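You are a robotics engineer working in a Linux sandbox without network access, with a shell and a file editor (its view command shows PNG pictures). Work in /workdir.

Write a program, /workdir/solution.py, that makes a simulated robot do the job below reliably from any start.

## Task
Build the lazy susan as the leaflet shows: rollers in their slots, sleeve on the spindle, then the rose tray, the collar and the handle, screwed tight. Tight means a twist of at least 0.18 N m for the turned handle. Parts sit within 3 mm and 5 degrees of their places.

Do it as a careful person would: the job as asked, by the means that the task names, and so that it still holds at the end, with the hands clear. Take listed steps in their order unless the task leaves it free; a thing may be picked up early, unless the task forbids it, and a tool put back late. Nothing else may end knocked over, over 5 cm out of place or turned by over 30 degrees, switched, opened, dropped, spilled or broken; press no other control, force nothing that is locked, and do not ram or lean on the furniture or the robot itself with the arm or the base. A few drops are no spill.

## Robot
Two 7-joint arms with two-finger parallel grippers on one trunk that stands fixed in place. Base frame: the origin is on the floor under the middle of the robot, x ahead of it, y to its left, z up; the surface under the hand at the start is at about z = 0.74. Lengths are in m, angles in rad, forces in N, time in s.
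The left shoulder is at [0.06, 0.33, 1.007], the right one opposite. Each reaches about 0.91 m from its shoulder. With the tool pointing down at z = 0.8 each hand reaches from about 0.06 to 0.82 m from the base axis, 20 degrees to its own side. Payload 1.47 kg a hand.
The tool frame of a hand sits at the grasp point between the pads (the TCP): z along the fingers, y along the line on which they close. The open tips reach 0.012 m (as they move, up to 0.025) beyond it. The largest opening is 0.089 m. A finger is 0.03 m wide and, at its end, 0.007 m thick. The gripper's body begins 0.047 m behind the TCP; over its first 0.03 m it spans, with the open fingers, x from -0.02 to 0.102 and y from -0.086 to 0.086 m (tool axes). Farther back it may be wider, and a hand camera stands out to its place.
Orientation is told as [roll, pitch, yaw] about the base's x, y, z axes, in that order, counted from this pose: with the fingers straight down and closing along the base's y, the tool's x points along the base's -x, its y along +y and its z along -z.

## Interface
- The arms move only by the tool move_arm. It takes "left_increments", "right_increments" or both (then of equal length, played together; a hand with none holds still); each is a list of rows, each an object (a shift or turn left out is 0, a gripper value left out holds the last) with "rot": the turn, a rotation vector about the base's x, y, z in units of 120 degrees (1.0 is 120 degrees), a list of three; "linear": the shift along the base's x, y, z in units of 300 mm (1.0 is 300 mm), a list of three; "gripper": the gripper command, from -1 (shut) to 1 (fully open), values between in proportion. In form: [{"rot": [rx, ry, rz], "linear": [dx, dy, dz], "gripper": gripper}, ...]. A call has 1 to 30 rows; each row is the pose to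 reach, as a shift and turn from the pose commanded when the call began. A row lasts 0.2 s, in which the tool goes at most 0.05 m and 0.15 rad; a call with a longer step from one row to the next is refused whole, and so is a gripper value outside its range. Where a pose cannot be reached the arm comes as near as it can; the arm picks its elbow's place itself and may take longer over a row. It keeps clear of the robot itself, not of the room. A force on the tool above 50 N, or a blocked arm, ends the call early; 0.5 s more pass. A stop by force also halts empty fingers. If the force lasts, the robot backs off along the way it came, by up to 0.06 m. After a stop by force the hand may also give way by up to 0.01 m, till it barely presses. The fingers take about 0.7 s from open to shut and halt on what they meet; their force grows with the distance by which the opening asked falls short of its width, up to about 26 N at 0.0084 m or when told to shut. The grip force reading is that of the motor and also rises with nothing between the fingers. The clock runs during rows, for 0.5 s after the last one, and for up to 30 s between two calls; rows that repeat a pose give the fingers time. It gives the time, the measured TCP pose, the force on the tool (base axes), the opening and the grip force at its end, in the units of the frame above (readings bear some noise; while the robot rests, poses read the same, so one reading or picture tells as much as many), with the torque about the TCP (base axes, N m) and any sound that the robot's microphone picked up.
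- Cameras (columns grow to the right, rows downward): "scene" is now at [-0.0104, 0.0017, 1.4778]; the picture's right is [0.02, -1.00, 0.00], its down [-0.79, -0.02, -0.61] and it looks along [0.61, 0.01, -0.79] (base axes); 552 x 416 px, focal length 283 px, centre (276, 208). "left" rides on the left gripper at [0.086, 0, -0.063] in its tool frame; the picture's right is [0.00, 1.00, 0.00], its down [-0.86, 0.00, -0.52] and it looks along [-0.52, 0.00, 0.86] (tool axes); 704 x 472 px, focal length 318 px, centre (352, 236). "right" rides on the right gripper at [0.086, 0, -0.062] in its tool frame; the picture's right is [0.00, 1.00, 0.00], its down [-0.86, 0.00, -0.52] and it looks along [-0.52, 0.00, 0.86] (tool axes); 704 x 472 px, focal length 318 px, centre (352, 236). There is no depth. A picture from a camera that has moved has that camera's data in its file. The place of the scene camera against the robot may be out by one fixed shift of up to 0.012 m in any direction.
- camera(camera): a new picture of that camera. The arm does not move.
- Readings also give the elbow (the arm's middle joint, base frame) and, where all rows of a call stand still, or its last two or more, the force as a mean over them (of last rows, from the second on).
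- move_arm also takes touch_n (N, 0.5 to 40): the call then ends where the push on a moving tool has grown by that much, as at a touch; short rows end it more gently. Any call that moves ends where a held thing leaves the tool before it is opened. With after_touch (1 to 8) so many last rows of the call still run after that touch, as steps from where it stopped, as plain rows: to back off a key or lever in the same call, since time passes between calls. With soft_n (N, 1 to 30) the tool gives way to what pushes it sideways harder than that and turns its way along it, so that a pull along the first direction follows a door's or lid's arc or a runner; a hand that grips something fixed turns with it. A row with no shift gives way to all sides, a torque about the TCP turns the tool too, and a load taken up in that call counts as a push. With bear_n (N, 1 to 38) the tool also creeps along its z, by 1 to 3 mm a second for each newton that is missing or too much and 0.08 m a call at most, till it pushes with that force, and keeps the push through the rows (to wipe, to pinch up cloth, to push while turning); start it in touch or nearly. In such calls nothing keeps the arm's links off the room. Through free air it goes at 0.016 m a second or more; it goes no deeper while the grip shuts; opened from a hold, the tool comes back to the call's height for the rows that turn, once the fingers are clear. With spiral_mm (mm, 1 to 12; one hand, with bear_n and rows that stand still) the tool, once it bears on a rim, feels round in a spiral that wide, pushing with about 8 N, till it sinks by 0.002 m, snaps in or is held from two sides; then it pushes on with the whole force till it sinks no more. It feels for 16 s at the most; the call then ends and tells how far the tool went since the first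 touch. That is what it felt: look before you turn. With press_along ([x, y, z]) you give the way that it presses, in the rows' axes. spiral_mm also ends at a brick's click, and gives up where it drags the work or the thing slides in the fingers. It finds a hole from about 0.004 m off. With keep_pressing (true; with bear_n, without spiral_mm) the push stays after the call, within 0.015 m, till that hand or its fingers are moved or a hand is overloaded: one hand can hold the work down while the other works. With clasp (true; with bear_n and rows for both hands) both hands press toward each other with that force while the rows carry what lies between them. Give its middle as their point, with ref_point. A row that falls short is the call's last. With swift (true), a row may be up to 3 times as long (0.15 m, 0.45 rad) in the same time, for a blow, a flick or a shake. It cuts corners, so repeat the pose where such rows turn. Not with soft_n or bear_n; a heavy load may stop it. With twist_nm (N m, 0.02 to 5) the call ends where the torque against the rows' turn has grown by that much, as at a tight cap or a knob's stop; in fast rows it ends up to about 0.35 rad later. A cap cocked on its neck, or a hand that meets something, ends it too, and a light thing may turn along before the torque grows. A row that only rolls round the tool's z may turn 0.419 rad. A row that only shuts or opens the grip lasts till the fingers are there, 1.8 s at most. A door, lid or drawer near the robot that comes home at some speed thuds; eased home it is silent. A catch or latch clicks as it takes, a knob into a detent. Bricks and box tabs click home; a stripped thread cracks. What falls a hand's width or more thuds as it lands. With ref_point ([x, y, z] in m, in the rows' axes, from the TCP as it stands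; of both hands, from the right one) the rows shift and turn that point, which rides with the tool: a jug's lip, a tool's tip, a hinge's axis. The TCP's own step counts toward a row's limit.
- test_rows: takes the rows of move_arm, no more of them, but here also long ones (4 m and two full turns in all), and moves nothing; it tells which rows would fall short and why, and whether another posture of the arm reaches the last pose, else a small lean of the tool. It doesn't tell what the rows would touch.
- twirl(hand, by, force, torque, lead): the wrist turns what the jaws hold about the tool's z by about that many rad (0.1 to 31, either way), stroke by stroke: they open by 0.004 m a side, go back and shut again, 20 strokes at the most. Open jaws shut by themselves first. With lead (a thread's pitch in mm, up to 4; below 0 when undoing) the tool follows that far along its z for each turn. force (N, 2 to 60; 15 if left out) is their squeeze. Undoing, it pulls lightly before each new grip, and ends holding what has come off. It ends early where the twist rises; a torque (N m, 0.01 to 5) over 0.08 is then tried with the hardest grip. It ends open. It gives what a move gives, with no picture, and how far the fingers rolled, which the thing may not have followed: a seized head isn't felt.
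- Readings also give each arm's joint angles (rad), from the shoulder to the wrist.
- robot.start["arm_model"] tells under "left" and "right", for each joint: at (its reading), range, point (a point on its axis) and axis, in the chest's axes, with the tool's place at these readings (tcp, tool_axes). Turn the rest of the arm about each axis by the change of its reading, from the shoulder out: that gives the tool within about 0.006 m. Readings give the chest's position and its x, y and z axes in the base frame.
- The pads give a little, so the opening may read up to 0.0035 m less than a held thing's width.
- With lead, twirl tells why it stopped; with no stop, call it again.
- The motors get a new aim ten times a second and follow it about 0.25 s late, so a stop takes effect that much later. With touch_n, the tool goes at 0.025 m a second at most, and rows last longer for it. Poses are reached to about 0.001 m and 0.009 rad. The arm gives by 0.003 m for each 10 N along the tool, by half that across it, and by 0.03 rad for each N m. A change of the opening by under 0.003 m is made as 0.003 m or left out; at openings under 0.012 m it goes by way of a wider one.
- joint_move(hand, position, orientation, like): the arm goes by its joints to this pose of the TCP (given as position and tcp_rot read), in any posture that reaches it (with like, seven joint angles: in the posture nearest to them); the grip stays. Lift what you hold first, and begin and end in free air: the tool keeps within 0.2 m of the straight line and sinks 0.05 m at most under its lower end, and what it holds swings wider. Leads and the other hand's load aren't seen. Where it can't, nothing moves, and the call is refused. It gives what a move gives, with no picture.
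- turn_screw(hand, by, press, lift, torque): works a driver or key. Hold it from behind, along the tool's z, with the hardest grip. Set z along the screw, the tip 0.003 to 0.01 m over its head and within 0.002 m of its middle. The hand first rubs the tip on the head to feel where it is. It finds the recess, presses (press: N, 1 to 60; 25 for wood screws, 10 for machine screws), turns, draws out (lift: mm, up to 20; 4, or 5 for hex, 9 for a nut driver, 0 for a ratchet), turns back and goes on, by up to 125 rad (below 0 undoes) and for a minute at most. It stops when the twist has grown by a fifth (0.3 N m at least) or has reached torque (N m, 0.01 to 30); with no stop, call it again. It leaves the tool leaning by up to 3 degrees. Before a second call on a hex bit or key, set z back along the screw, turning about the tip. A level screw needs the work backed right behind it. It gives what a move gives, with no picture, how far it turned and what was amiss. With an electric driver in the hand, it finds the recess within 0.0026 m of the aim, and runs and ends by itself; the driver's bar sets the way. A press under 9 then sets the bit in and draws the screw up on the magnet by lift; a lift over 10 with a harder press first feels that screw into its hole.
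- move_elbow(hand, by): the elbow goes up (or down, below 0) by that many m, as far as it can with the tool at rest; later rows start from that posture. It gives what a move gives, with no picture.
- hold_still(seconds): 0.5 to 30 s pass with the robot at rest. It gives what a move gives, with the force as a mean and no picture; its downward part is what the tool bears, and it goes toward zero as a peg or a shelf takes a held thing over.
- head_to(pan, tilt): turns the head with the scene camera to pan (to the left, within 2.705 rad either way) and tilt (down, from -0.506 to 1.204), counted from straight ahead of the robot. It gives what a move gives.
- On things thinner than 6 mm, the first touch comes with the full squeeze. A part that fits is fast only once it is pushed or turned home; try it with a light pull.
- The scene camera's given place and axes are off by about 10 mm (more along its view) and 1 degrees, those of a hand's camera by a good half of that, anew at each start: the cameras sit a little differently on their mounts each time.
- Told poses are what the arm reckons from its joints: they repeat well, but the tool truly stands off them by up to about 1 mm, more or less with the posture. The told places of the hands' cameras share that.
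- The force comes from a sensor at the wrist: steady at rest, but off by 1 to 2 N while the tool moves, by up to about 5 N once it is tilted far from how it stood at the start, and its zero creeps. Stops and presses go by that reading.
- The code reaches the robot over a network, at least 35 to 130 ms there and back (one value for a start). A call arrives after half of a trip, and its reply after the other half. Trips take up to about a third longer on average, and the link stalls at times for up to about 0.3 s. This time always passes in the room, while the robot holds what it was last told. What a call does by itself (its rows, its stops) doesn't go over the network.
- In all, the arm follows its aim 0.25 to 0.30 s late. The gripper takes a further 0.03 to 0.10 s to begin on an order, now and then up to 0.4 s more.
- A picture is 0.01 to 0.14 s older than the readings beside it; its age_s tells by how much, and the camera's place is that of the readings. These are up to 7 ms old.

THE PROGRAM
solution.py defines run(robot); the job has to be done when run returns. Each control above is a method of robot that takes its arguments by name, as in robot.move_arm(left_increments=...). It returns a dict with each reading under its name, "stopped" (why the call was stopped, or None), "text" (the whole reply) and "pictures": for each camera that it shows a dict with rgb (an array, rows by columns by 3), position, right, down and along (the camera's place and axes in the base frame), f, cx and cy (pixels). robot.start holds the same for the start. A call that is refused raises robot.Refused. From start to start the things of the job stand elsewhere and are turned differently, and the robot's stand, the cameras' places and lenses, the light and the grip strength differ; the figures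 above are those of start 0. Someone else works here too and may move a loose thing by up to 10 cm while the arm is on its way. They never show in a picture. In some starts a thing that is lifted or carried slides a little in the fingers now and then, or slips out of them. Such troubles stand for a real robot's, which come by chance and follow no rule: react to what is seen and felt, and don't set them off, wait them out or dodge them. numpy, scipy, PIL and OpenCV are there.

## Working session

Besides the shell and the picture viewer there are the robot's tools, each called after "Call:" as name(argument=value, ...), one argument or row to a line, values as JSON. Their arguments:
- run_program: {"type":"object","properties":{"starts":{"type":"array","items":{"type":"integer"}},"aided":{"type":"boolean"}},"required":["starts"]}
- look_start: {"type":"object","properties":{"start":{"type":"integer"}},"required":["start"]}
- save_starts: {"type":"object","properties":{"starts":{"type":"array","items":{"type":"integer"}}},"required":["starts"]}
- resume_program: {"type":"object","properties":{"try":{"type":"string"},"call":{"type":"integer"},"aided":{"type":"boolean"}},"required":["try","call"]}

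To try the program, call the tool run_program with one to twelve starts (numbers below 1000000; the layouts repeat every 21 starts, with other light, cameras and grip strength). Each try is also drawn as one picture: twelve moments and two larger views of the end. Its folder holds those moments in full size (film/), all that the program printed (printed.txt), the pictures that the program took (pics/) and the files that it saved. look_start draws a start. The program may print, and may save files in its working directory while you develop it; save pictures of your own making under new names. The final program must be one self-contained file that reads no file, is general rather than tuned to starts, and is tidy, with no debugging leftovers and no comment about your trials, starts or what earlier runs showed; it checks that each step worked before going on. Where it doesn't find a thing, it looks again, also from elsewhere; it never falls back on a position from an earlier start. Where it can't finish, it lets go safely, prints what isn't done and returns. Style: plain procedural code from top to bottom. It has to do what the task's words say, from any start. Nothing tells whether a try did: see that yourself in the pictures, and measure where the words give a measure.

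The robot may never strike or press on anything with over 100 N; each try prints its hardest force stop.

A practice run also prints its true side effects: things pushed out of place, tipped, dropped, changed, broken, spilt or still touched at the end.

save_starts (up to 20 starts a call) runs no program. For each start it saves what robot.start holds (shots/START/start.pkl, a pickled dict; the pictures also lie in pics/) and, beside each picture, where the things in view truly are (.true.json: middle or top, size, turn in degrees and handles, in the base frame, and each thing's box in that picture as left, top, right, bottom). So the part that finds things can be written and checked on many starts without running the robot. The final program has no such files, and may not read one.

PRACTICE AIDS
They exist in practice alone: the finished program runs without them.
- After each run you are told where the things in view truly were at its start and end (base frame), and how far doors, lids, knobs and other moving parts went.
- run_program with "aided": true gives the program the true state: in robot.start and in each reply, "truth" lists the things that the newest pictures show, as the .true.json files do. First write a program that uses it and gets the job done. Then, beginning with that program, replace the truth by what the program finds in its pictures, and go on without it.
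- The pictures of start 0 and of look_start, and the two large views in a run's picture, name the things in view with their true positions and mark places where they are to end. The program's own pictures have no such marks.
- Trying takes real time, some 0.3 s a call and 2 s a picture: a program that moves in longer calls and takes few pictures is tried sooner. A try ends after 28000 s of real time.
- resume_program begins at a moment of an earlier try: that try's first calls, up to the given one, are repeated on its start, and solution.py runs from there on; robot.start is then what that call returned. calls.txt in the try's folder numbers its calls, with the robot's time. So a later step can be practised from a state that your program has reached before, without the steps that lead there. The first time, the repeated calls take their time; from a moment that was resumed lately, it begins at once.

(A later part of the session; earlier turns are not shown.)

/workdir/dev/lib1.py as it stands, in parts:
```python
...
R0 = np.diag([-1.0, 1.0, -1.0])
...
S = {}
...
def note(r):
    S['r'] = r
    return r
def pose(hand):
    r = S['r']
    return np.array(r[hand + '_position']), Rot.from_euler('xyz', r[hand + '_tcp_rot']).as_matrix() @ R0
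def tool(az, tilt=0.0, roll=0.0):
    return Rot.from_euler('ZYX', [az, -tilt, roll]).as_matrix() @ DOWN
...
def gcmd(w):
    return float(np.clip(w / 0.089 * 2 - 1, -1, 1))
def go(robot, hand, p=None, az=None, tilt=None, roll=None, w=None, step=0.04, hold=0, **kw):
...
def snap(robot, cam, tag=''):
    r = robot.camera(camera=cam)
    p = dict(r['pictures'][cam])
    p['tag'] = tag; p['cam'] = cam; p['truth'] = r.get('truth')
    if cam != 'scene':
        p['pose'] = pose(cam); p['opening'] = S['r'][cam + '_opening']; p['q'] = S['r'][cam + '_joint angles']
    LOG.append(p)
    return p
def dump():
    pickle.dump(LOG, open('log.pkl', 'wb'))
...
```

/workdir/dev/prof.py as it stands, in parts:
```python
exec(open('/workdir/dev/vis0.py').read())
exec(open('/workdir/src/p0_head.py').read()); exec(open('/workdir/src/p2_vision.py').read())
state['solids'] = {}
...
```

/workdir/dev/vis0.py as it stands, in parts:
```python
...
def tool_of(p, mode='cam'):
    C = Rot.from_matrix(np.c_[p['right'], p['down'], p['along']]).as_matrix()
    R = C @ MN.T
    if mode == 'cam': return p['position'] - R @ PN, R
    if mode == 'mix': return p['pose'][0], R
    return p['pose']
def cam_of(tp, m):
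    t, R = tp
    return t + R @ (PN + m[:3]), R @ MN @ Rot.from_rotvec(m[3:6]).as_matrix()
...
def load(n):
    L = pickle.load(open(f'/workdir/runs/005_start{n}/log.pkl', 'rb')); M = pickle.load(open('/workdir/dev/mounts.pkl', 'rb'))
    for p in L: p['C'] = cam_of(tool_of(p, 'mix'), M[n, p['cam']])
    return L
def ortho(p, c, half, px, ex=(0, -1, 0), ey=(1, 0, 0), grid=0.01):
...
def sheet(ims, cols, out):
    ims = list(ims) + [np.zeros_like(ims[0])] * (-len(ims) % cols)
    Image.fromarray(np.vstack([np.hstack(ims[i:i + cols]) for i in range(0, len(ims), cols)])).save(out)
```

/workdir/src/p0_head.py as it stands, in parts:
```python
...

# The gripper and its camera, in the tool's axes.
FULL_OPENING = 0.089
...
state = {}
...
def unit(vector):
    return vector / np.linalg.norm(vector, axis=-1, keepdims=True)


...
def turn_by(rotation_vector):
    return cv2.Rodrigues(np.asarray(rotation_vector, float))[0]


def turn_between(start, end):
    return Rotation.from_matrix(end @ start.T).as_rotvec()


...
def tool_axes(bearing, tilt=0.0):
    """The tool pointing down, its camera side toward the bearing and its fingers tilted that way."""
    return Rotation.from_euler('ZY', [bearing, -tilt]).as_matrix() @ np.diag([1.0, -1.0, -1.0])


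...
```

```bash
cd /workdir; cut -c1-420 runs/006_start13/log.txt | sed 's/; the commanded pose now lies on the row.s line, as far along as the tool got//g; s/ q \[[^]]*\]//'
```

```text
[('round green base', [0.599, 0.104, 0.794], 52.0), ('black roller', [0.522, -0.057, 0.765], 180.0), ('black roller', [0.587, -0.057, 0.765], 180.0), ('black roller', [0.652, -0.057, 0.765], 180.0), ('brass sleeve', [0.683, -0.136, 0.772], -73.0), ('rose tray', [0.545, 0.438, 0.765], -69.0), ('brass collar', [0.531, -0.152, 0.75], 90.0), ('turned handle', [0.581, -0.207, 0.777], 90.0), ('lazy susan project board', [0
hover t 14.5 [0.5218, -0.0587, 0.8201] [-0.004  0.004  0.004] F [-0.2, 0.1, -0.1] T [-0.02, -0.03, -0.02] w 0.0348 0.1 STOP None ["left joints allow a turn about the tool's z of: [4.363, -2.793]"]
   truth hover [('black ro', [0.522, -0.057, 0.765], 180.0, 90), ('black ro', [0.587, -0.057, 0.765], 180.0, 90), ('black ro', [0.652, -0.057, 0.765], 180.0, 90)]
down t 16.2 [0.5221, -0.0567, 0.7931] [-0.006  0.003  0.004] F [-0.1, 0.0, 0.0] T [0.0, -0.03, 0.0] w 0.0348 0.1 STOP None ["left joints allow a turn about the tool's z of: [4.363, -2.793]"]
grip t 17.2 [0.5221, -0.0567, 0.7932] [-0.006  0.003  0.004] F [0.0, 0.1, -0.1] T [-0.03, -0.02, -0.01] w 0.0139 28.0 STOP None ["left joints allow a turn about the tool's z of: [4.363, -2.793]"]
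lifted t 18.4 [0.5216, -0.0561, 0.9002] [-0.004  0.002  0.003] F [0.0, -0.2, -0.4] T [0.04, -0.02, -0.02] w 0.0139 27.8 STOP None ["left joints allow a turn about the tool's z of: [4.189, -2.443]"]
   truth lifted [('black ro', [0.522, -0.056, 0.873], 179.0, 90), ('black ro', [0.587, -0.057, 0.765], 180.0, 90), ('black ro', [0.652, -0.057, 0.765], 180.0, 90)]
over slot t 21.9 [0.5499, 0.1418, 0.8176] [ 0.906 -0.002  0.002] F [0.0, -0.1, -0.2] T [0.01, -0.01, -0.01] w 0.0139 27.6 STOP None ["left joints allow a turn about the tool's z of: [5.061, -2.443]"]
   truth over [('round gr', [0.599, 0.104, 0.794], 52.0, 0), ('black ro', [0.55, 0.142, 0.79], -129.0, 90), ('black ro', [0.587, -0.057, 0.765], 180.0, 90), ('black ro', [0.652, -0.057, 0.765], 180.0, 90)]
in slot t 23.8 [0.5509, 0.1419, 0.7993] [ 0.906 -0.002  0.002] F [-0.1, 0.4, 0.0] T [-0.02, 0.01, 0.0] w 0.0139 27.6 STOP stopped in row 1 (left hand): the force on the tool changed by as much as was asked ["left joints allow a turn about the tool's z of: [5.061, -2.443]", "stopped in row 
   truth in [('round gr', [0.6, 0.104, 0.794], 52.0, 0), ('black ro', [0.551, 0.142, 0.771], -128.0, 90), ('black ro', [0.587, -0.057, 0.765], 180.0, 90), ('black ro', [0.652, -0.057, 0.765], 180.0, 90)]
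open t 24.9 [0.5507, 0.1421, 0.7992] [ 0.915 -0.002  0.   ] F [-0.7, 0.7, 0.3] T [-0.04, -0.02, 0.0] w 0.0248 0.0 STOP None ["left joints allow a turn about the tool's z of: [5.061, -2.443]"]
   truth after [('round gr', [0.603, 0.102, 0.794], 52.0, 0), ('black ro', [0.553, 0.14, 0.767], -127.0, 90), ('black ro', [0.587, -0.057, 0.765], 180.0, 90), ('black ro', [0.652, -0.057, 0.765], 180.0, 90)]
hover t 29.9 [0.5879, -0.0573, 0.8203] [-0.006  0.003 -0.002] F [0.3, -0.2, -0.3] T [0.02, 0.04, 0.0] w 0.0348 0.1 STOP None ["left joints allow a turn about the tool's z of: [4.189, -2.618]"]
   truth hover [('black ro', [0.553, 0.14, 0.767], -127.0, 90), ('black ro', [0.587, -0.057, 0.765], 180.0, 90), ('black ro', [0.652, -0.057, 0.765], 180.0, 90)]
down t 31.7 [0.5869, -0.0573, 0.7933] [-0.008  0.003 -0.002] F [-0.1, -0.2, -0.3] T [0.02, -0.02, -0.01] w 0.0348 0.1 STOP None ["left joints allow a turn about the tool's z of: [4.189, -2.793]"]
grip t 32.9 [0.587, -0.0572, 0.7934] [-0.006  0.003 -0.002] F [-0.1, -0.1, 0.0] T [-0.01, -0.02, -0.01] w 0.0139 28.2 STOP None ["left joints allow a turn about the tool's z of: [4.189, -2.793]"]
lifted t 34.1 [0.5867, -0.0569, 0.9] [-0.006  0.003 -0.001] F [0.2, 0.1, -0.9] T [0.0, 0.03, -0.01] w 0.0139 27.9 STOP None ["left joints allow a turn about the tool's z of: [4.014, -2.443]"]
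   truth lifted [('black ro', [0.553, 0.14, 0.767], -127.0, 90), ('black ro', [0.587, -0.057, 0.873], 180.0, 90), ('black ro', [0.652, -0.057, 0.765], 180.0, 90)]
over slot t 36.9 [0.5903, 0.0431, 0.8177] [-0.135  0.002 -0.002] F [0.2, 0.1, -0.4] T [-0.01, 0.03, -0.01] w 0.0139 28.0 STOP None ["left joints allow a turn about the tool's z of: [4.014, -3.142]"]
   truth over [('round gr', [0.603, 0.102, 0.794], 52.0, 0), ('black ro', [0.553, 0.14, 0.767], -127.0, 90), ('black ro', [0.59, 0.043, 0.79], 172.0, 90), ('black ro', [0.652, -0.057, 0.765], 180.0, 90)]
in slot t 38.3 [0.5905, 0.0432, 0.8128] [-0.135  0.002 -0.002] F [-0.1, 0.3, 0.1] T [-0.02, 0.0, 0.0] w 0.0139 28.1 STOP stopped in row 1 (left hand): the force on the tool changed by as much as was asked ["left joints allow a turn about the tool's z of: [4.014, -3.142]", "stopped in row 1 
   truth in [('round gr', [0.603, 0.102, 0.794], 52.0, 0), ('black ro', [0.553, 0.14, 0.767], -127.0, 90), ('black ro', [0.591, 0.043, 0.785], 171.0, 90), ('black ro', [0.652, -0.057, 0.765], 180.0, 90)]
open t 39.4 [0.5904, 0.0432, 0.8127] [-0.135  0.002 -0.002] F [-0.1, 0.1, -0.6] T [-0.02, -0.03, 0.0] w 0.0248 0.1 STOP None ["left joints allow a turn about the tool's z of: [4.014, -3.142]"]
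   truth after [('round gr', [0.603, 0.102, 0.794], 52.0, 0), ('black ro', [0.553, 0.14, 0.767], -127.0, 90), ('black ro', [0.595, 0.035, 0.78], 136.0, 120), ('black ro', [0.652, -0.057, 0.765], 180.0, 90)]
hover t 44.1 [0.6525, -0.0568, 0.8198] [-0.015  0.003  0.003] F [0.2, -0.1, 0.0] T [0.01, 0.01, -0.01] w 0.0348 0.0 STOP None ["left joints allow a turn about the tool's z of: [3.84, -2.618]"]
   truth hover [('black ro', [0.553, 0.14, 0.767], -127.0, 90), ('black ro', [0.595, 0.035, 0.78], 136.0, 120), ('black ro', [0.652, -0.057, 0.765], 180.0, 90)]
down t 46.0 [0.6519, -0.057, 0.7936] [-0.015  0.003  0.003] F [0.2, 0.3, -0.4] T [-0.04, 0.02, 0.0] w 0.0348 0.0 STOP None ["left joints allow a turn about the tool's z of: [3.84, -2.618]"]
grip t 47.2 [0.6519, -0.0569, 0.7935] [-0.015  0.003  0.003] F [0.0, 0.1, -0.2] T [-0.01, 0.0, 0.0] w 0.0139 27.8 STOP None ["left joints allow a turn about the tool's z of: [3.84, -2.618]"]
lifted t 48.4 [0.651, -0.0566, 0.899] [-0.016  0.002  0.005] F [0.3, 0.2, -1.5] T [-0.01, 0.04, -0.01] w 0.0139 27.8 STOP None ["left joints allow a turn about the tool's z of: [3.665, -2.443]"]
   truth lifted [('black ro', [0.553, 0.14, 0.767], -127.0, 90), ('black ro', [0.595, 0.035, 0.78], 136.0, 120), ('black ro', [0.651, -0.057, 0.872], 180.0, 90)]
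over slot t 52.4 [0.6566, 0.1275, 0.817] [-1.184  0.003  0.005] F [0.2, -0.1, -0.3] T [0.02, 0.05, -0.01] w 0.0139 28.0 STOP None ["left joints allow a turn about the tool's z of: [2.618, -4.363]"]
   truth over [('round gr', [0.603, 0.102, 0.794], 52.0, 0), ('black ro', [0.553, 0.14, 0.767], -127.0, 90), ('black ro', [0.595, 0.035, 0.78], 136.0, 120), ('black ro', [0.657, 0.127, 0.789], 112.0, 90)]
in slot t 53.8 [0.657, 0.1271, 0.8128] [-1.184  0.005  0.005] F [-0.1, 0.1, 0.0] T [-0.01, 0.01, -0.01] w 0.0139 28.0 STOP stopped in row 1 (left hand): the force on the tool changed by as much as was asked ["left joints allow a turn about the tool's z of: [2.618, -4.363]", "stopped in row
   truth in [('round gr', [0.603, 0.102, 0.794], 52.0, 0), ('black ro', [0.553, 0.14, 0.767], -127.0, 90), ('black ro', [0.595, 0.035, 0.78], 136.0, 120), ('black ro', [0.657, 0.127, 0.785], 113.0, 90)]
open t 54.8 [0.6571, 0.1272, 0.8128] [-1.184  0.005  0.005] F [0.0, 0.1, -0.3] T [0.01, -0.03, -0.01] w 0.0248 0.1 STOP None ["left joints allow a turn about the tool's z of: [2.618, -4.363]"]
   truth after [('round gr', [0.603, 0.102, 0.794], 52.0, 0), ('black ro', [0.553, 0.14, 0.767], -127.0, 90), ('black ro', [0.595, 0.035, 0.78], 136.0, 120), ('black ro', [0.666, 0.125, 0.78], 162.0, 60)]
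hover t 63.5 [0.6832, -0.1363, 0.833] [ 0.497 -0.    -0.004] F [0.0, 0.0, -0.1] T [-0.01, 0.0, 0.0] w 0.0451 0.1 STOP None ["right joints allow a turn about the tool's z of: [3.665, -2.967]"]
   truth hover [('brass sl', [0.683, -0.136, 0.772], -73.0, 0)]
down t 65.8 [0.6827, -0.1356, 0.7943] [ 0.497 -0.    -0.004] F [-0.1, 0.1, 0.0] T [-0.02, -0.02, 0.01] w 0.0451 0.0 STOP None ["right joints allow a turn about the tool's z of: [3.665, -3.142]"]
grip t 67.0 [0.6828, -0.1358, 0.7945] [ 0.497 -0.    -0.004] F [0.2, 0.1, 0.0] T [-0.05, 0.01, 0.0] w 0.0175 27.8 STOP None ["right joints allow a turn about the tool's z of: [3.665, -3.142]"]
lifted t 68.8 [0.6824, -0.1358, 0.9596] [ 0.497 -0.    -0.004] F [-0.3, 0.3, -0.8] T [-0.03, -0.06, 0.0] w 0.0175 28.1 STOP None ["right joints allow a turn about the tool's z of: [3.665, -2.793]"]
   truth lifted [('brass sl', [0.683, -0.136, 0.937], -74.0, 0)]
over t 72.0 [0.5985, 0.1047, 0.8929] [0.505 0.002 0.002] F [-0.3, 0.2, -1.0] T [-0.03, -0.05, 0.0] w 0.0175 28.2 STOP None ["right joints allow a turn about the tool's z of: [3.142, -3.316]"]
   truth over [('round gr', [0.603, 0.102, 0.794], 52.0, 0), ('brass sl', [0.598, 0.105, 0.87], -74.0, 0)]
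touch t 73.4 [0.599, 0.1047, 0.8897] [0.505 0.002 0.002] F [0.0, -0.1, 0.1] T [0.0, 0.01, 0.0] w 0.0173 27.6 STOP stopped in row 1 (right hand): the force on the tool changed by as much as was asked ["right joints allow a turn about the tool's z of: [3.142, -3.316]", "stopped in row 1 (right h
   truth touch [('round gr', [0.603, 0.102, 0.794], 52.0, 0), ('brass sl', [0.599, 0.105, 0.867], -77.0, 0)]
spiral t 80.2 [0.6016, 0.1014, 0.8696] [0.505 0.007 0.   ] F [0.5, 0.0, -0.2] T [-0.04, -0.02, 0.0] w 0.0173 28.0 STOP stopped in row 3 (right hand): it sank and bears again, or is held from two sides; the commanded pose is now the measured one ["right joints allow a turn about the tool's z of: [3.142, -3.316]", 'the right tool went since the first touch: [0.0026, -
   truth spiral [('round gr', [0.602, 0.101, 0.794], 52.0, 0), ('brass sl', [0.601, 0.101, 0.847], -77.0, 0)]
open t 81.5 [0.6016, 0.1013, 0.8696] [0.505 0.007 0.   ] F [0.1, 0.1, -0.2] T [-0.02, 0.0, 0.01] w 0.0444 0.1 STOP None ["right joints allow a turn about the tool's z of: [3.142, -3.316]"]
   truth after [('round gr', [0.602, 0.101, 0.794], 52.0, 0), ('brass sl', [0.601, 0.101, 0.847], -77.0, 0)]
hover t 90.4 [0.5448, 0.438, 0.8268] [-0.796 -0.    -0.002] F [0.1, 0.4, -0.4] T [-0.05, 0.01, -0.01] w 0.0648 0.1 STOP None ["left joints allow a turn about the tool's z of: [2.618, -4.712]"]
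   truth hover [('rose tra', [0.545, 0.438, 0.765], -69.0, 0)]
down t 92.7 [0.5448, 0.4378, 0.7864] [-0.796 -0.    -0.002] F [-0.2, 0.1, -0.1] T [-0.02, -0.02, 0.0] w 0.0648 0.0 STOP None ["left joints allow a turn about the tool's z of: [2.793, -4.712]"]
grip t 94.2 [0.5452, 0.438, 0.7875] [-0.798 -0.    -0.002] F [-0.1, 0.0, 0.2] T [0.11, -0.1, -0.04] w 0.0404 27.8 STOP None ["left joints allow a turn about the tool's z of: [2.793, -4.712]"]
lifted t 95.8 [0.5447, 0.4373, 0.9588] [-0.796 -0.    -0.004] F [0.2, -0.1, -3.7] T [0.02, 0.01, 0.0] w 0.0396 25.5 STOP None ["left joints allow a turn about the tool's z of: [2.094, -4.014]"]
   truth lifted [('rose tra', [0.545, 0.437, 0.935], -61.0, 0)]
over t 99.5 [0.5981, 0.1036, 0.8859] [-0.805 -0.003 -0.   ] F [0.2, 0.3, -3.3] T [-0.04, 0.03, 0.01] w 0.0396 25.2 STOP None ["left joints allow a turn about the tool's z of: [3.142, -4.014]"]
   truth over [('round gr', [0.602, 0.101, 0.794], 52.0, 0), ('rose tra', [0.598, 0.103, 0.864], -61.0, 2)]
touch t 101.8 [0.5993, 0.1036, 0.8616] [-0.805  0.002  0.002] F [-0.4, 0.0, -2.7] T [-0.02, -0.01, -0.01] w 0.0396 25.4 STOP stopped in row 1 (left hand): the force on the tool changed by as much as was asked ["left joints allow a turn about the tool's z of: [3.142, -4.014]", "stopped in ro
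   truth touch [('round gr', [0.602, 0.101, 0.794], 52.0, 0), ('rose tra', [0.6, 0.103, 0.84], -61.0, 2)]
spiral t 110.8 [0.6004, 0.102, 0.8331] [-0.802 -0.005  0.009] F [0.8, -0.1, -2.2] T [0.0, 0.04, -0.01] w 0.0396 25.6 STOP stopped in row 3 (left hand): it sank and bears again, or is held from two sides; the commanded pose is now the measured one ["left joints allow a turn about the tool's z of: [3.142, -4.014]", 'the left tool went since the first touch: [0.0012,
   truth spiral [('round gr', [0.602, 0.102, 0.794], 52.0, 0), ('rose tra', [0.601, 0.102, 0.812], -61.0, 5)]
open t 111.8 [0.6005, 0.102, 0.8333] [-0.8   -0.005  0.009] F [0.2, 0.2, -0.4] T [-0.02, 0.03, -0.01] w 0.0653 0.0 STOP None ["left joints allow a turn about the tool's z of: [3.142, -4.014]"]
   truth after [('round gr', [0.601, 0.102, 0.794], 52.0, 0), ('rose tra', [0.601, 0.102, 0.812], -61.0, 5)]
hover t 121.7 [0.5311, -0.1518, 0.8123] [ 0.501 -0.    -0.002] F [0.1, 0.0, -0.1] T [0.0, -0.01, 0.0] w 0.0548 0.0 STOP None ["right joints allow a turn about the tool's z of: [3.84, -2.967]"]
   truth hover [('brass co', [0.531, -0.152, 0.75], 90.0, 0)]
down t 124.1 [0.531, -0.152, 0.7711] [ 0.501 -0.    -0.002] F [-0.2, 0.2, 0.5] T [-0.02, -0.03, -0.01] w 0.0548 0.0 STOP None ["right joints allow a turn about the tool's z of: [3.84, -3.665]"]
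grip t 125.1 [0.5312, -0.1525, 0.7711] [ 0.501 -0.    -0.002] F [-0.1, -0.2, 0.2] T [0.02, -0.03, -0.01] w 0.034 28.2 STOP None ["right joints allow a turn about the tool's z of: [3.84, -3.665]"]
lifted t 126.7 [0.5308, -0.1526, 0.96] [ 0.501 -0.002 -0.002] F [-0.2, 0.0, -0.3] T [0.0, -0.04, -0.01] w 0.034 27.9 STOP None ["right joints allow a turn about the tool's z of: [3.84, -2.793]"]
   truth lifted [('brass co', [0.531, -0.152, 0.939], 90.0, 0)]
over t 130.6 [0.5989, 0.104, 0.8702] [ 0.501 -0.002 -0.002] F [0.0, 0.4, -0.8] T [-0.06, -0.02, 0.0] w 0.034 27.9 STOP None ["right joints allow a turn about the tool's z of: [3.142, -3.316]"]
   truth over [('round gr', [0.601, 0.102, 0.794], 52.0, 0), ('brass co', [0.599, 0.104, 0.85], 90.0, 0)]
touch t 132.0 [0.5998, 0.1048, 0.8663] [ 0.501 -0.    -0.002] F [-0.5, 0.0, 0.3] T [0.03, -0.01, -0.01] w 0.034 27.8 STOP stopped in row 1 (right hand): the force on the tool changed by as much as was asked ["right joints allow a turn about the tool's z of: [3.142, -3.316]", "stopped in row 1
   truth touch [('round gr', [0.602, 0.102, 0.794], 52.0, 0), ('brass co', [0.6, 0.105, 0.846], 90.0, 0)]
spiral t 136.6 [0.5997, 0.101, 0.8566] [ 0.503  0.009 -0.021] F [0.3, -0.9, 0.3] T [-0.03, -0.02, -0.01] w 0.034 27.8 STOP stopped in row 3 (right hand): it sank and bears again, or is held from two sides; the commanded pose is now the measured one ["right joints allow a turn about the tool's z of: [3.142, -3.316]", 'the right tool went since the first touch: [0.0
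   truth spiral [('round gr', [0.6, 0.1, 0.794], 52.0, 0), ('brass co', [0.6, 0.101, 0.836], 90.0, 2)]
open t 137.7 [0.5997, 0.101, 0.8566] [ 0.503  0.009 -0.019] F [0.1, 0.0, -0.2] T [0.0, 0.01, 0.0] w 0.0552 0.1 STOP None ["right joints allow a turn about the tool's z of: [3.142, -3.316]"]
   truth after [('round gr', [0.6, 0.1, 0.794], 52.0, 0), ('brass co', [0.6, 0.101, 0.835], 90.0, 5)]
hover t 143.9 [0.5813, -0.2067, 0.8392] [ 0.498 -0.     0.   ] F [-0.1, -0.3, 0.5] T [0.04, -0.03, -0.01] w 0.0653 0.0 STOP None ["right joints allow a turn about the tool's z of: [4.014, -2.793]"]
   truth hover [('turned h', [0.581, -0.207, 0.777], 90.0, 0)]
down t 146.4 [0.5816, -0.2067, 0.7984] [ 0.498 -0.     0.   ] F [0.0, -0.2, 0.2] T [0.04, -0.01, 0.0] w 0.0653 0.1 STOP None ["right joints allow a turn about the tool's z of: [4.014, -3.491]"]
grip t 148.1 [0.5814, -0.2067, 0.7986] [ 0.498 -0.     0.   ] F [-0.3, -0.2, 0.1] T [0.03, -0.04, -0.01] w 0.0391 27.7 STOP None ["right joints allow a turn about the tool's z of: [4.014, -3.491]"]
lifted t 149.9 [0.5814, -0.2066, 0.96] [ 0.498 -0.     0.   ] F [-0.1, -0.1, -0.1] T [0.02, -0.03, 0.0] w 0.0391 27.6 STOP None ["right joints allow a turn about the tool's z of: [4.014, -2.618]"]
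   truth lifted [('turned h', [0.581, -0.207, 0.939], 90.0, 0)]
over t 154.1 [0.5993, 0.1036, 0.8983] [ 0.5   -0.002 -0.002] F [0.0, -0.1, -0.2] T [0.02, -0.02, -0.01] w 0.0 23.1 STOP None ["right joints allow a turn about the tool's z of: [3.142, -3.316]"]
   truth over [('round gr', [0.6, 0.1, 0.794], 52.0, 0), ('turned h', [0.589, -0.08, 0.799], 84.0, 0)]
touch t 155.3 [0.5988, 0.1033, 0.888] [ 0.5   -0.002 -0.002] F [0.0, -0.2, -0.2] T [0.03, -0.02, -0.01] w 0.0 22.5 STOP None ["right joints allow a turn about the tool's z of: [3.142, -3.316]"]
   truth touch [('round gr', [0.6, 0.1, 0.794], 52.0, 0), ('turned h', [0.589, -0.08, 0.799], 84.0, 0)]
twirl t 157.4 [0.5988, 0.1035, 0.8884] [ 0.5   -0.002 -0.002] F [-0.1, 0.0, 0.0] T [0.01, -0.03, -0.01] w 0.0 22.1 STOP the jaws are shut, and hold nothing ['fingers rolled: 0.0', 'strokes: 0', 'stopped: the jaws are shut, and hold nothing']
   truth twirl [('round gr', [0.6, 0.1, 0.794], 52.0, 0), ('turned h', [0.589, -0.08, 0.799], 84.0, 0)]
twirl t 159.6 [0.5988, 0.1035, 0.8884] [ 0.5   -0.002 -0.002] F [0.0, 0.1, 0.1] T [0.01, -0.01, 0.0] w 0.0 22.6 STOP the jaws are shut, and hold nothing ['fingers rolled: 0.0', 'strokes: 0', 'stopped: the jaws are shut, and hold nothing']
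   truth twirl [('round gr', [0.6, 0.1, 0.794], 52.0, 0), ('turned h', [0.589, -0.08, 0.799], 84.0, 0)]
twirl t 161.8 [0.5988, 0.1035, 0.8884] [ 0.5   -0.002 -0.002] F [-0.1, -0.1, -0.1] T [0.03, -0.03, -0.01] w 0.0 22.7 STOP the jaws are shut, and hold nothing ['fingers rolled: 0.0', 'strokes: 0', 'stopped: the jaws are shut, and hold nothing']
   truth twirl [('round gr', [0.6, 0.1, 0.794], 52.0, 0), ('turned h', [0.589, -0.08, 0.799], 84.0, 0)]
```

View /workdir/runs/006_start13/film.png

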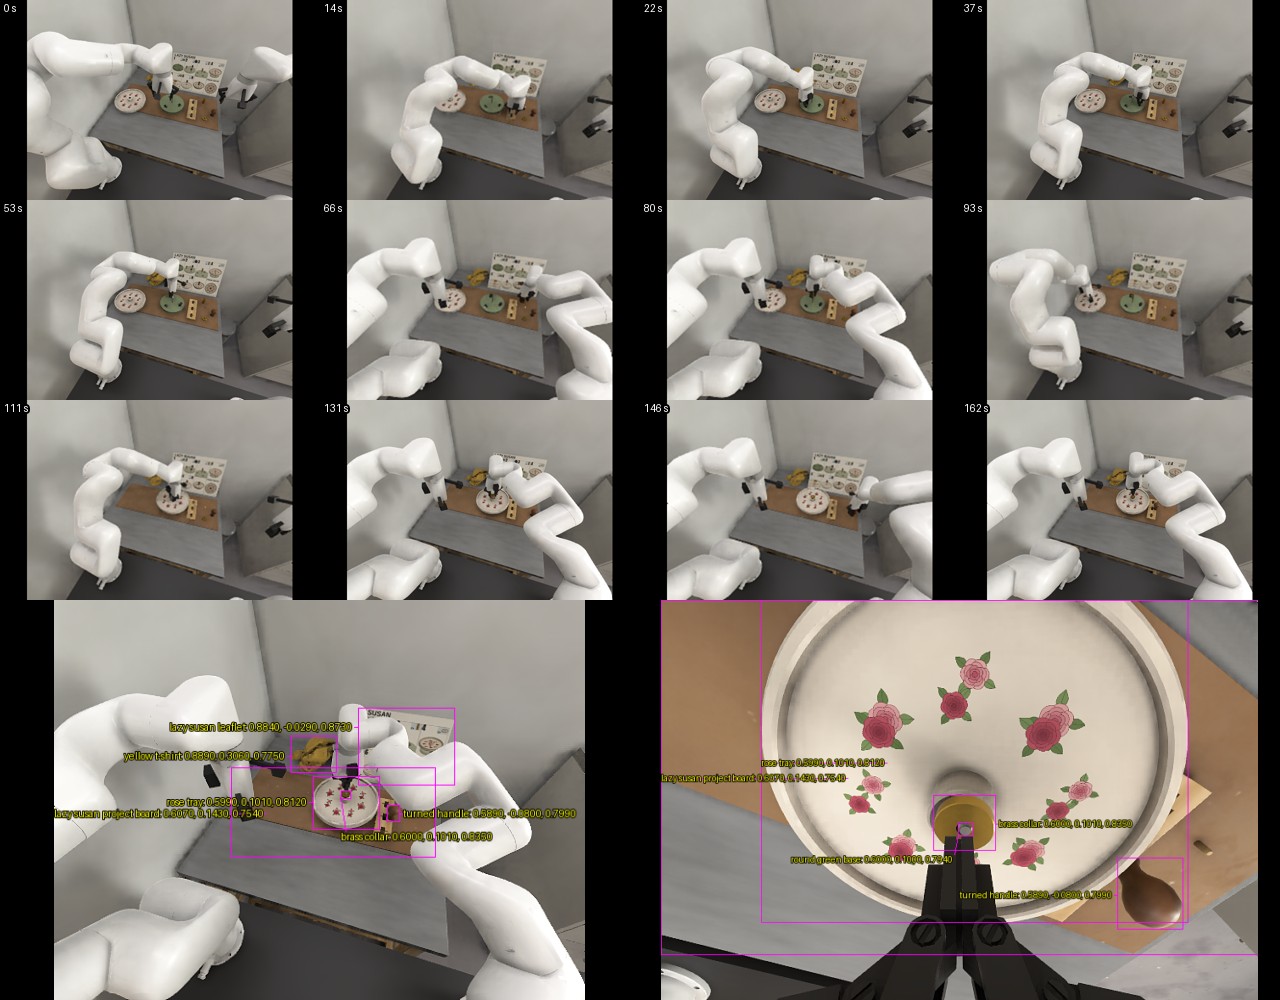

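```bash
cd /workdir; cat > dev/e5.py <<'EOF'
exec_log = open('log.txt', 'w')
def say(*a):
    print(*a, file=exec_log, flush=True)
def st(hand, tag=''):
    r = S['r']
    extra = [l for l in r['text'].split('\n') if not l.startswith(('left_', 'right_', 'time_s', 'chest', 'head'))]
    say(tag, 't', r['time_s'], r[hand + '_position'], r[hand + '_tcp_rot'], 'q', r[hand + '_joint angles'], 'STOP', r['stopped'], extra)
def jm(robot, hand, p, R, like):
    try:
        note(robot.joint_move(hand=hand, position=list(map(float, p)), orientation=list(Rot.from_matrix(R @ R0.T).as_euler('xyz')), like=like))
    except robot.Refused as e:
        say('REFUSED', e)
    st(hand, 'jm %s %s' % (p, like))
def run(robot):
    note(robot.start); st('left')
    jm(robot, 'left', (0.30, 0.30, 1.05), tool(-1.0), [0.1, -0.5, 0, 1.2, 0, 2, -1])
    jm(robot, 'right', (0.33, -0.36, 1.05), tool(0.5), [0.0, -0.5, 0, 1.2, 0, 2, -0.5])
    jm(robot, 'right', (0.45, -0.1, 0.93), tool(0.5), [0.5, 0, 0, 1.6, 0, 1.5, 0])
    jm(robot, 'right', (0.45, -0.1, 0.93), tool(0.5), [0.1, 0, 0.4, 1.6, 0, 1.5, 0])
    jm(robot, 'right', (0.45, -0.1, 0.93), tool(0.5), [0.5, 0, 0, 1.6, 0, 1.5, 0])
    jm(robot, 'right', (0.45, -0.1, 0.93), tool(3.0), [0.5, 0, 0, 1.6, 0, 1.5, -2.5])
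    jm(robot, 'right', (0.45, -0.1, 0.93), tool(-2.0), [0.5, 0, 0, 1.6, 0, 1.5, 2.5])
    jm(robot, 'right', (0.45, -0.1, 0.93), tool(0.5), [0.5, 0, 0, 1.6, 0, 1.5, 0])
    P = np.array([0.52, 0.02, 0.90])
    go(robot, 'right', P, 1.2, 1.45, 0)
    R = pose('right')[1]
    c = P - 0.05 * R[:, 2]
    for roll in (0, 1.57, 3.14):
        p, R = pose('right')
        if roll:
            rows = [{'rot': list(R[:, 2] * 1.57 * i / 6 / math.radians(120) * (1))} for i in range(1, 7)]
            note(robot.move_arm(right_increments=rows))
        st('right', 'roll')
        if not roll:
            Rl = tool(-1.2, 0.544)
            go(robot, 'left', c + [0, 0, 0.26] - Rl @ np.array([0.086, 0, -0.063]), -1.2, 0.544, 0, hold=2); st('left')
        for w in (0.014, 0.04, 0.089):
            note(robot.move_arm(right_increments=[{'gripper': gcmd(w)}]))
            p = snap(robot, 'left', 'grip'); p['other'] = pose('right'); p['w'] = S['r']['right_opening']
    dump()
EOF
cat dev/lib1.py dev/e5.py > solution.py
```

```text
(no output)
```

Call:
run_program(
  starts=[13],
)

```text
start 13: the program ran to its end; ended at 46 s after 30 calls; force stops 0; side effects: none; picture: runs/007_start13/film.png
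truly, at the start (base frame, m): round green base middle [0.599, 0.104, 0.794], turned 52.0 degrees; black roller middle [0.522, -0.057, 0.765], turned 180.0 degrees; black roller middle [0.587, -0.057, 0.765], turned 180.0 degrees; black roller middle [0.652, -0.057, 0.765], turned 180.0 degrees; brass sleeve middle [0.683, -0.136, 0.772], turned -73.0 degrees; rose tray middle [0.545, 0.438, 0.765], turned -69.0 degrees; brass collar middle [0.531, -0.152, 0.75], turned 90.0 degrees; turned handle middle [0.581, -0.207, 0.777], turned 90.0 degrees; lazy susan project board middle [0.607, 0.143, 0.754], turned -90.0 degrees
truly, at the end (base frame, m): round green base middle [0.599, 0.104, 0.794], turned 52.0 degrees; black roller middle [0.587, -0.057, 0.765], turned 180.0 degrees; black roller middle [0.652, -0.057, 0.765], turned 180.0 degrees; brass sleeve middle [0.683, -0.136, 0.772], turned -73.0 degrees; rose tray middle [0.545, 0.438, 0.765], turned -69.0 degrees; brass collar middle [0.531, -0.152, 0.75], turned 90.0 degrees; turned handle middle [0.581, -0.207, 0.777], turned 90.0 degrees; lazy susan project board middle [0.607, 0.143, 0.754], turned -90.0 degrees; lazy susan leaflet middle [0.884, -0.029, 0.873], turned -91.0 degrees
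```

```bash
cd /workdir; cut -c1-330 runs/007_start13/log.txt; cat runs/007_start13/printed.txt; cat > dev/t1.py <<'EOF'
exec(open('/workdir/dev/vis0.py').read())
L = pickle.load(open('runs/007_start13/log.pkl','rb')); M = pickle.load(open('dev/mounts.pkl','rb'))
ims=[]
for i,p in enumerate(L):
    p['C']=cam_of(tool_of(p,'mix'),M[13,'left'])
    t,R=p['other']
    if i//3==1: ex=R[:,0]
    else: ex=R[:,1]
    ims.append(ortho(p,t-0.06*R[:,2],0.1,500,ex=ex,ey=-R[:,2]))
sheet([ims[k] for k in (6,7,8,3,4,5)],3,'v/a.png')
EOF
python3 dev/t1.py
```

```text
 t 0.0 [0.4417, 0.1388, 0.9961] [0.0, 0.0, 0.0] q [0.698, -0.164, -0.22, 2.129, -0.038, 1.173, -2.646] STOP None []
jm (0.3, 0.3, 1.05) [0.1, -0.5, 0, 1.2, 0, 2, -1] t 3.2 [0.3004, 0.2999, 1.0497] [0.0, 0.005, 2.14] q [0.738, -0.925, -0.38, 2.461, -0.3, 1.566, -0.499] STOP None []
jm (0.33, -0.36, 1.05) [0.0, -0.5, 0, 1.2, 0, 2, -0.5] t 6.8 [0.3302, -0.3602, 1.0498] [0.006, 0.002, -2.641] q [1.084, -1.094, -0.675, 2.361, -0.602, 1.733, 0.119] STOP None []
jm (0.45, -0.1, 0.93) [0.5, 0, 0, 1.6, 0, 1.5, 0] t 8.8 [0.4498, -0.099, 0.9294] [0.005, -0.002, -2.64] q [0.579, -0.012, -0.042, 2.168, -0.007, 0.988, 0.04] STOP None []
jm (0.45, -0.1, 0.93) [0.1, 0, 0.4, 1.6, 0, 1.5, 0] t 9.6 [0.4501, -0.1001, 0.9304] [-0.002, -0.002, -2.641] q [0.578, -0.014, -0.045, 2.168, 0.002, 0.99, 0.03] STOP None []
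jm (0.45, -0.1, 0.93) [0.5, 0, 0, 1.6, 0, 1.5, 0] t 10.4 [0.4501, -0.1001, 0.9304] [-0.002, -0.002, -2.641] q [0.578, -0.014, -0.045, 2.168, 0.002, 0.99, 0.03] STOP None []
jm (0.45, -0.1, 0.93) [0.5, 0, 0, 1.6, 0, 1.5, -2.5] t 14.0 [0.45, -0.1, 0.9305] [-0.001, 0.0, -0.14] q [0.56, -0.016, -0.028, 2.168, -0.002, 0.99, -2.468] STOP None []
jm (0.45, -0.1, 0.93) [0.5, 0, 0, 1.6, 0, 1.5, 2.5] t 20.4 [0.4499, -0.1001, 0.9299] [0.003, 0.0, 1.14] q [0.469, -0.014, 0.061, 2.168, 0.003, 0.99, 2.531] STOP None []
jm (0.45, -0.1, 0.93) [0.5, 0, 0, 1.6, 0, 1.5, 0] t 24.0 [0.4502, -0.1, 0.9303] [-0.004, -0.002, -2.639] q [0.461, -0.014, 0.07, 2.168, 0.005, 0.99, 0.026] STOP None []
roll t 27.3 [0.5201, 0.0196, 0.8996] [-0.014, 1.451, -1.96] q [0.721, 0.353, -0.346, 2.334, 2.262, 1.215, -2.698] STOP None ["right joints allow a turn about the tool's z of: [5.76, -0.349]"]
 t 30.1 [0.4866, 0.0121, 1.0674] [0.007, 0.538, 1.947] q [1.19, -0.166, -0.616, 2.072, 0.309, 0.789, -0.808] STOP None ["left joints allow a turn about the tool's z of: [3.142, -3.84]"]
roll t 35.8 [0.5196, 0.02, 0.8997] [-1.452, -0.002, 2.766] q [0.56, 0.34, -0.182, 2.328, 2.244, 1.178, -1.157] STOP None ["right joints allow a turn about the tool's z of: [4.189, -1.92]"]
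roll t 41.8 [0.5196, 0.0197, 0.8996] [-0.003, -1.45, 1.203] q [0.452, 0.337, -0.072, 2.323, 2.227, 1.152, 0.394] STOP None ["right joints allow a turn about the tool's z of: [2.618, -3.491]"]
```

View /workdir/v/a.png

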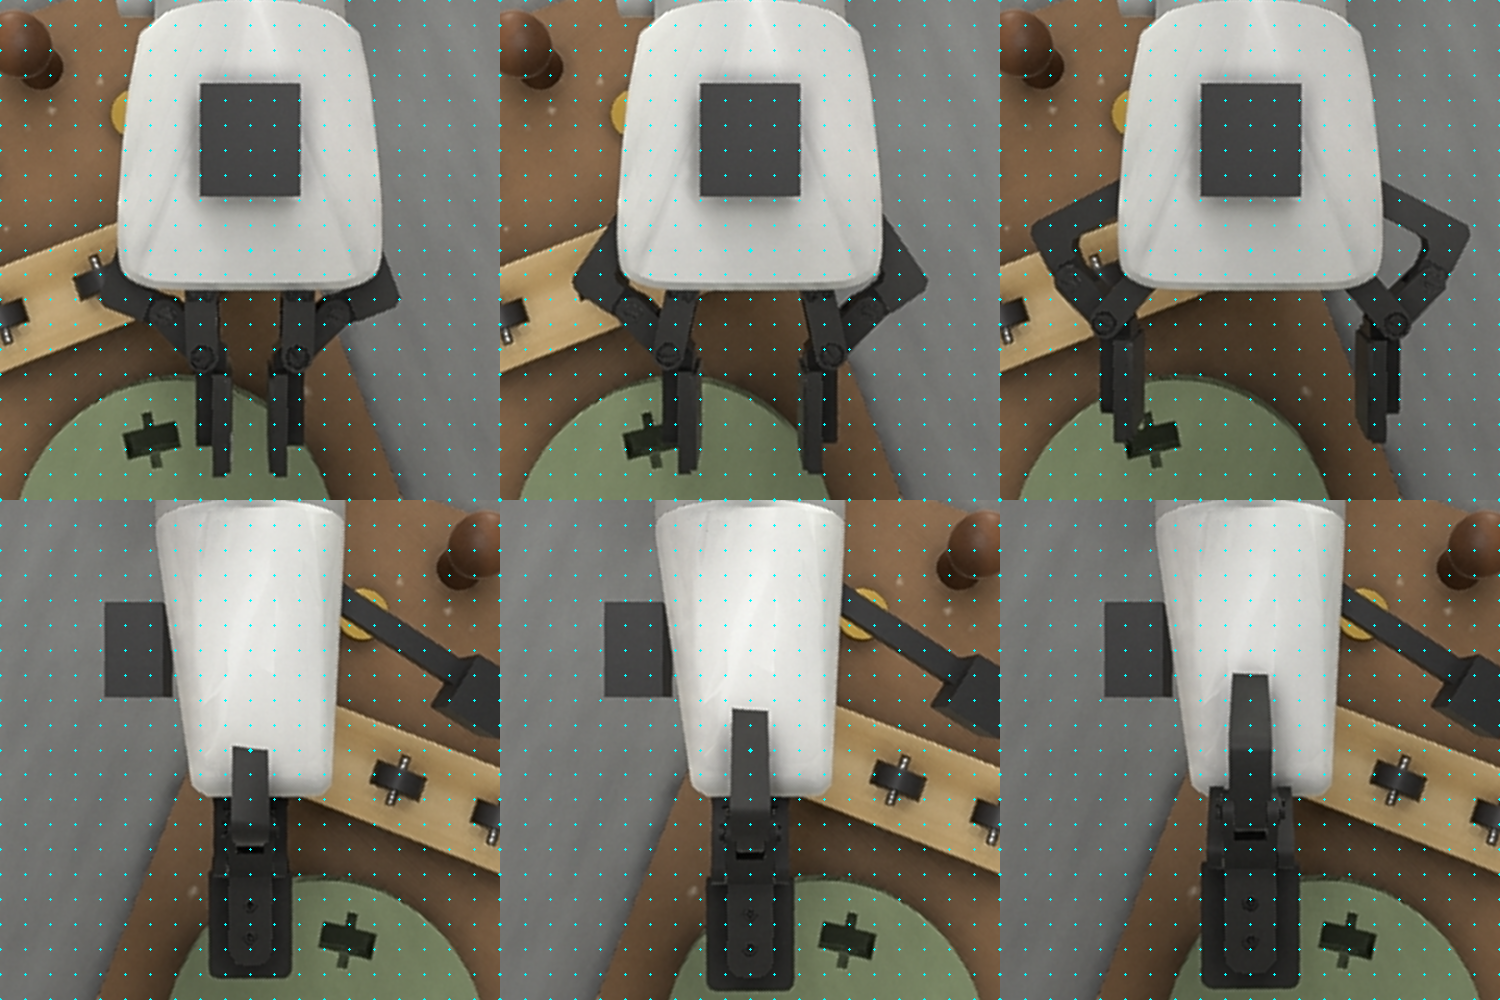

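```bash
cd /workdir; cat > src/p1_arm.py <<'EOF'


# ---------------------------------------------------------------- the arms

def command(control, **arguments):
    """Calls one of the robot's controls, keeps its readings and tells why it stopped, if it did."""
    state['reply'] = getattr(state['robot'], control)(**arguments)
    return state['reply']['stopped']


def reading(hand, name):
    return np.array(state['reply'][f'{hand}_{name}'])


def tool_pose(hand):
    turn = Rotation.from_euler('xyz', reading(hand, 'tcp_rot')).as_matrix()
    return reading(hand, 'position'), turn @ np.diag([-1.0, 1.0, -1.0])


def arm_chain(hand, joints):
    """For rows of joint angles: the tool's place and axes, and a point and the axis of every joint."""
    start = state['robot'].start
    model = start['arm_model'][hand]
    turn = np.tile(np.array(start['chest axes']).T, (len(joints), 1, 1))
    shift = np.array(start['chest position'])
    points, axes = [], []
    for point, axis, angles in zip(np.array(model['point']), unit(np.array(model['axis'])), (joints - model['at']).T):
        points.append(turn @ point + shift)
        axes.append(turn @ axis)
        turn = turn @ Rotation.from_rotvec(angles[:, None] * axis).as_matrix()
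        shift = points[-1] - turn @ point
    return turn @ model['tcp'] + shift, turn @ np.array(model['tool_axes']).T, np.stack(points, 1), np.stack(axes, 1)


def postures(hand, places, tools):
    """Joint angles for the tool's poses, elbow up, and how awkward each posture is (infinite where out of reach)."""
    side = 1 if hand == 'left' else -1
    wrists = places - 0.247 * tools[:, :, 2] - arm_chain(hand, np.zeros((1, 7)))[2][0, 0]
    bearings = np.arctan2(wrists[:, 1], wrists[:, 0])
    joints = np.tile([0.0, 0.4, 0.0, 1.5, 0.0, 1.2, 0.0], (len(places), 1))
    joints[:, 0] = -side * bearings
    joints[:, 6] = side * (np.arctan2(tools[:, 0, 1], -tools[:, 1, 1]) - bearings)
    for _ in range(16):
        place, tool, points, axes = arm_chain(hand, joints)
        turn = Rotation.from_matrix(tools @ tool.transpose(0, 2, 1)).as_rotvec()
        miss = np.concatenate([places - place, 0.3 * turn], 1)
        rates = np.concatenate([np.cross(axes, place[:, None] - points), 0.3 * axes], 2)
        rates[:, 2] = 0
        step = np.linalg.solve(rates @ rates.transpose(0, 2, 1) + 1e-4 * np.eye(7), rates @ miss[..., None])[..., 0]
        joints = joints + step / np.maximum(1, abs(step).max(1, keepdims=True) / 0.4)
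    joints = (joints + math.pi) % (2 * math.pi) - math.pi
    room = np.minimum(joints - JOINT_RANGE[0], JOINT_RANGE[1] - joints)
    reached = (np.linalg.norm(miss, axis=1) < 0.001) & (room > 0).all(1)
    if 'board' in state:
        reached &= points[:, 3:, 1].max(1) < state['board']['middle'][1] + WALL_BESIDE_BOARD - 0.11
    return joints, np.where(reached, (np.maximum(0, 1 - room / 0.4) ** 2).sum(1), np.inf)


def follow(hand, poses, stride=0.04, **options):
    """Leads the tool through the poses on straight lines. Tells why it stopped, if it did."""
    steps = [tool_pose(hand)]
    for place, tool in poses:
        last_place, last_tool = steps[-1]
        shift, turn = place - last_place, turn_between(last_tool, tool)
        count = math.ceil(max(np.linalg.norm(shift) / stride, np.linalg.norm(turn) / 0.13, 0.1))
        steps += [(last_place + shift * k / count, turn_by(turn * k / count) @ last_tool) for k in range(1, count + 1)]
    for first in range(0, len(steps) - 1, 22):
        rows = [{'linear': ((place - steps[first][0]) / 0.3).tolist(),
                 'rot': (turn_between(steps[first][1], tool) / math.radians(120)).tolist()}
                for place, tool in steps[first + 1:first + 23]]
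        stopped = command('move_arm', **{f'{hand}_increments': rows}, **options)
        if stopped:
            return stopped
    return None


def set_opening(hand, opening):
    command('move_arm', **{f'{hand}_increments': [{'gripper': min(1.0, 2 * opening / FULL_OPENING - 1)}]})
EOF
python3 - <<'EOF'
import re
s=open('/workdir/src/p0_head.py').read()
s=s.replace("""# The gripper and its camera""","""# The joint angles that the arms keep to: clear of their stops, of full stretch and of a straight wrist.
JOINT_RANGE = np.array([[-2.0, -1.2, -1.0, 0.6, -2.2, 0.25, -2.85], [2.0, 1.9, 1.0, 2.75, 2.2, 2.7, 2.85]])
WALL_BESIDE_BOARD = 0.42

# The gripper and its camera""")
open('/workdir/src/p0_head.py','w').write(s)
EOF
cat > dev/e6.py <<'EOF'


np.set_printoptions(precision=4, suppress=True, linewidth=200)
exec_log = open('log.txt', 'w')
def say(*a):
    print(*a, file=exec_log, flush=True)
def jm(hand, p, R, q3=None):
    p = np.array(p, float)
    q, c = postures(hand, p[None], R[None]); q = q[0]
    try:
        command('joint_move', hand=hand, position=p.tolist(), orientation=Rotation.from_matrix(R @ np.diag([-1., 1, -1])).as_euler('xyz').tolist(), like=q.tolist())
    except state['robot'].Refused as e:
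        say('REFUSED', e)
    say('jm', hand, p, 'want', q, c, 'got', reading(hand, 'joint angles'), 'E', reading(hand, 'elbow'), state['reply']['time_s'], state['reply']['stopped'])
def el(hand, by):
    try:
        command('move_elbow', hand=hand, by=by)
    except state['robot'].Refused as e:
        say('REFUSED', e)
    say('elbow', by, reading(hand, 'joint angles'), 'E', reading(hand, 'elbow'), state['reply']['time_s'], state['reply']['stopped'], [l for l in state['reply']['text'].split('\n') if not l.startswith(('left_', 'right_', 'time_s', 'chest', 'head'))])
def mv(hand, p, R, hold=0, **kw):
    follow(hand, [(p, R)] * (1 + hold), **kw)
    a, B = tool_pose(hand)
    say('  mv', p, kw, hold, 'err', ((a - p) * 1000).round(1), (turn_between(R, B) * 1000).round(0), state['reply']['time_s'], state['reply']['stopped'])
def run(robot):
    state.update(robot=robot, reply=robot.start)
    jm('left', (0.40, 0.28, 1.2), tool_axes(-0.5)); el('left', 0.1)
    jm('right', (0.40, -0.33, 1.2), tool_axes(0.3)); el('right', 0.1)
    robot.camera(camera='scene')
    h = 'right'
    jm(h, (0.62, 0.0, 0.95), tool_axes(0.5))
    el(h, -0.03)
    jm(h, (0.62, -0.2, 0.95), tool_axes(0.5))
    el(h, 0.1)
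    jm(h, (0.45, -0.2, 0.95), tool_axes(-1.2, 0.8))
    jm(h, (0.62, 0.0, 0.95), tool_axes(0.5))
    el(h, 0.1)
    R = tool_axes(0.5)
    for P in ([0.62, 0.0, 0.90], [0.60, 0.10, 0.92]):
        P = np.array(P)
        mv(h, P, R); mv(h, P, R); mv(h, P, R); mv(h, P, R, 2)
        for d in ([0.001, 0, 0], [0.001, 0.001, 0], [0.0005, 0.001, 0], [0, 0, 0], [0, 0, -0.003], [0, 0, -0.003], [0, 0, -0.006], [0, 0, -0.009]):
            mv(h, P + d, R)
        mv(h, P + [0, 0, -0.02], R, touch_n=3); mv(h, P + [0, 0, -0.02], R); mv(h, P + [0, 0, -0.03], R, touch_n=3)
        mv(h, P, R); mv(h, P + [0, 0, -0.01], R, stride=0.002); mv(h, P + [0, 0, -0.02], R, stride=0.002, touch_n=3)
    command('head_to', pan=1.2, tilt=0.6); robot.camera(camera='scene')
EOF
cat src/p0_head.py src/p1_arm.py dev/e6.py > solution.py
```

```text
(no output)
```

Call:
run_program(
  starts=[11],
  aided=true,
)

```text
start 11: the program ran to its end; ended at 64 s after 50 calls; force stops 0; side effects: none; picture: runs/008_start11/film.png
truly, at the start (base frame, m): round green base middle [0.667, 0.051, 0.794], turned -90.0 degrees; black roller middle [0.618, -0.149, 0.765], turned 180.0 degrees; black roller middle [0.683, -0.149, 0.765], turned 180.0 degrees; black roller middle [0.748, -0.149, 0.765], turned 180.0 degrees; brass sleeve middle [0.797, -0.222, 0.772], turned 142.0 degrees; rose tray middle [0.706, 0.35, 0.765], turned -67.0 degrees; brass collar middle [0.604, -0.343, 0.749], turned -166.0 degrees; turned handle middle [0.713, -0.223, 0.764], turned -8.0 degrees; lazy susan project board middle [0.702, 0.051, 0.754], turned -90.0 degrees
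truly, at the end (base frame, m): round green base middle [0.667, 0.051, 0.794], turned -90.0 degrees; black roller middle [0.618, -0.149, 0.765], turned 180.0 degrees; black roller middle [0.683, -0.149, 0.765], turned 180.0 degrees; brass sleeve middle [0.797, -0.222, 0.772], turned 142.0 degrees; rose tray middle [0.706, 0.35, 0.765], turned -67.0 degrees; brass collar middle [0.604, -0.343, 0.749], turned -166.0 degrees; turned handle middle [0.713, -0.223, 0.764], turned -8.0 degrees; lazy susan project board middle [0.702, 0.051, 0.754], turned -90.0 degrees; yellow t-shirt middle [0.989, 0.206, 0.775], its own corners (two of the hem, then the upper outer ends) [[1.013, 0.146, 0.741], [0.966, 0.197, 0.741], [1.0, 0.312, 0.741], [1.028, 0.23, 0.741]], the middle of its top edge [1.01, 0.222, 0.817], 17% lying open; lazy susan leaflet middle [0.965, -0.128, 0.873], turned -91.0 degrees
```

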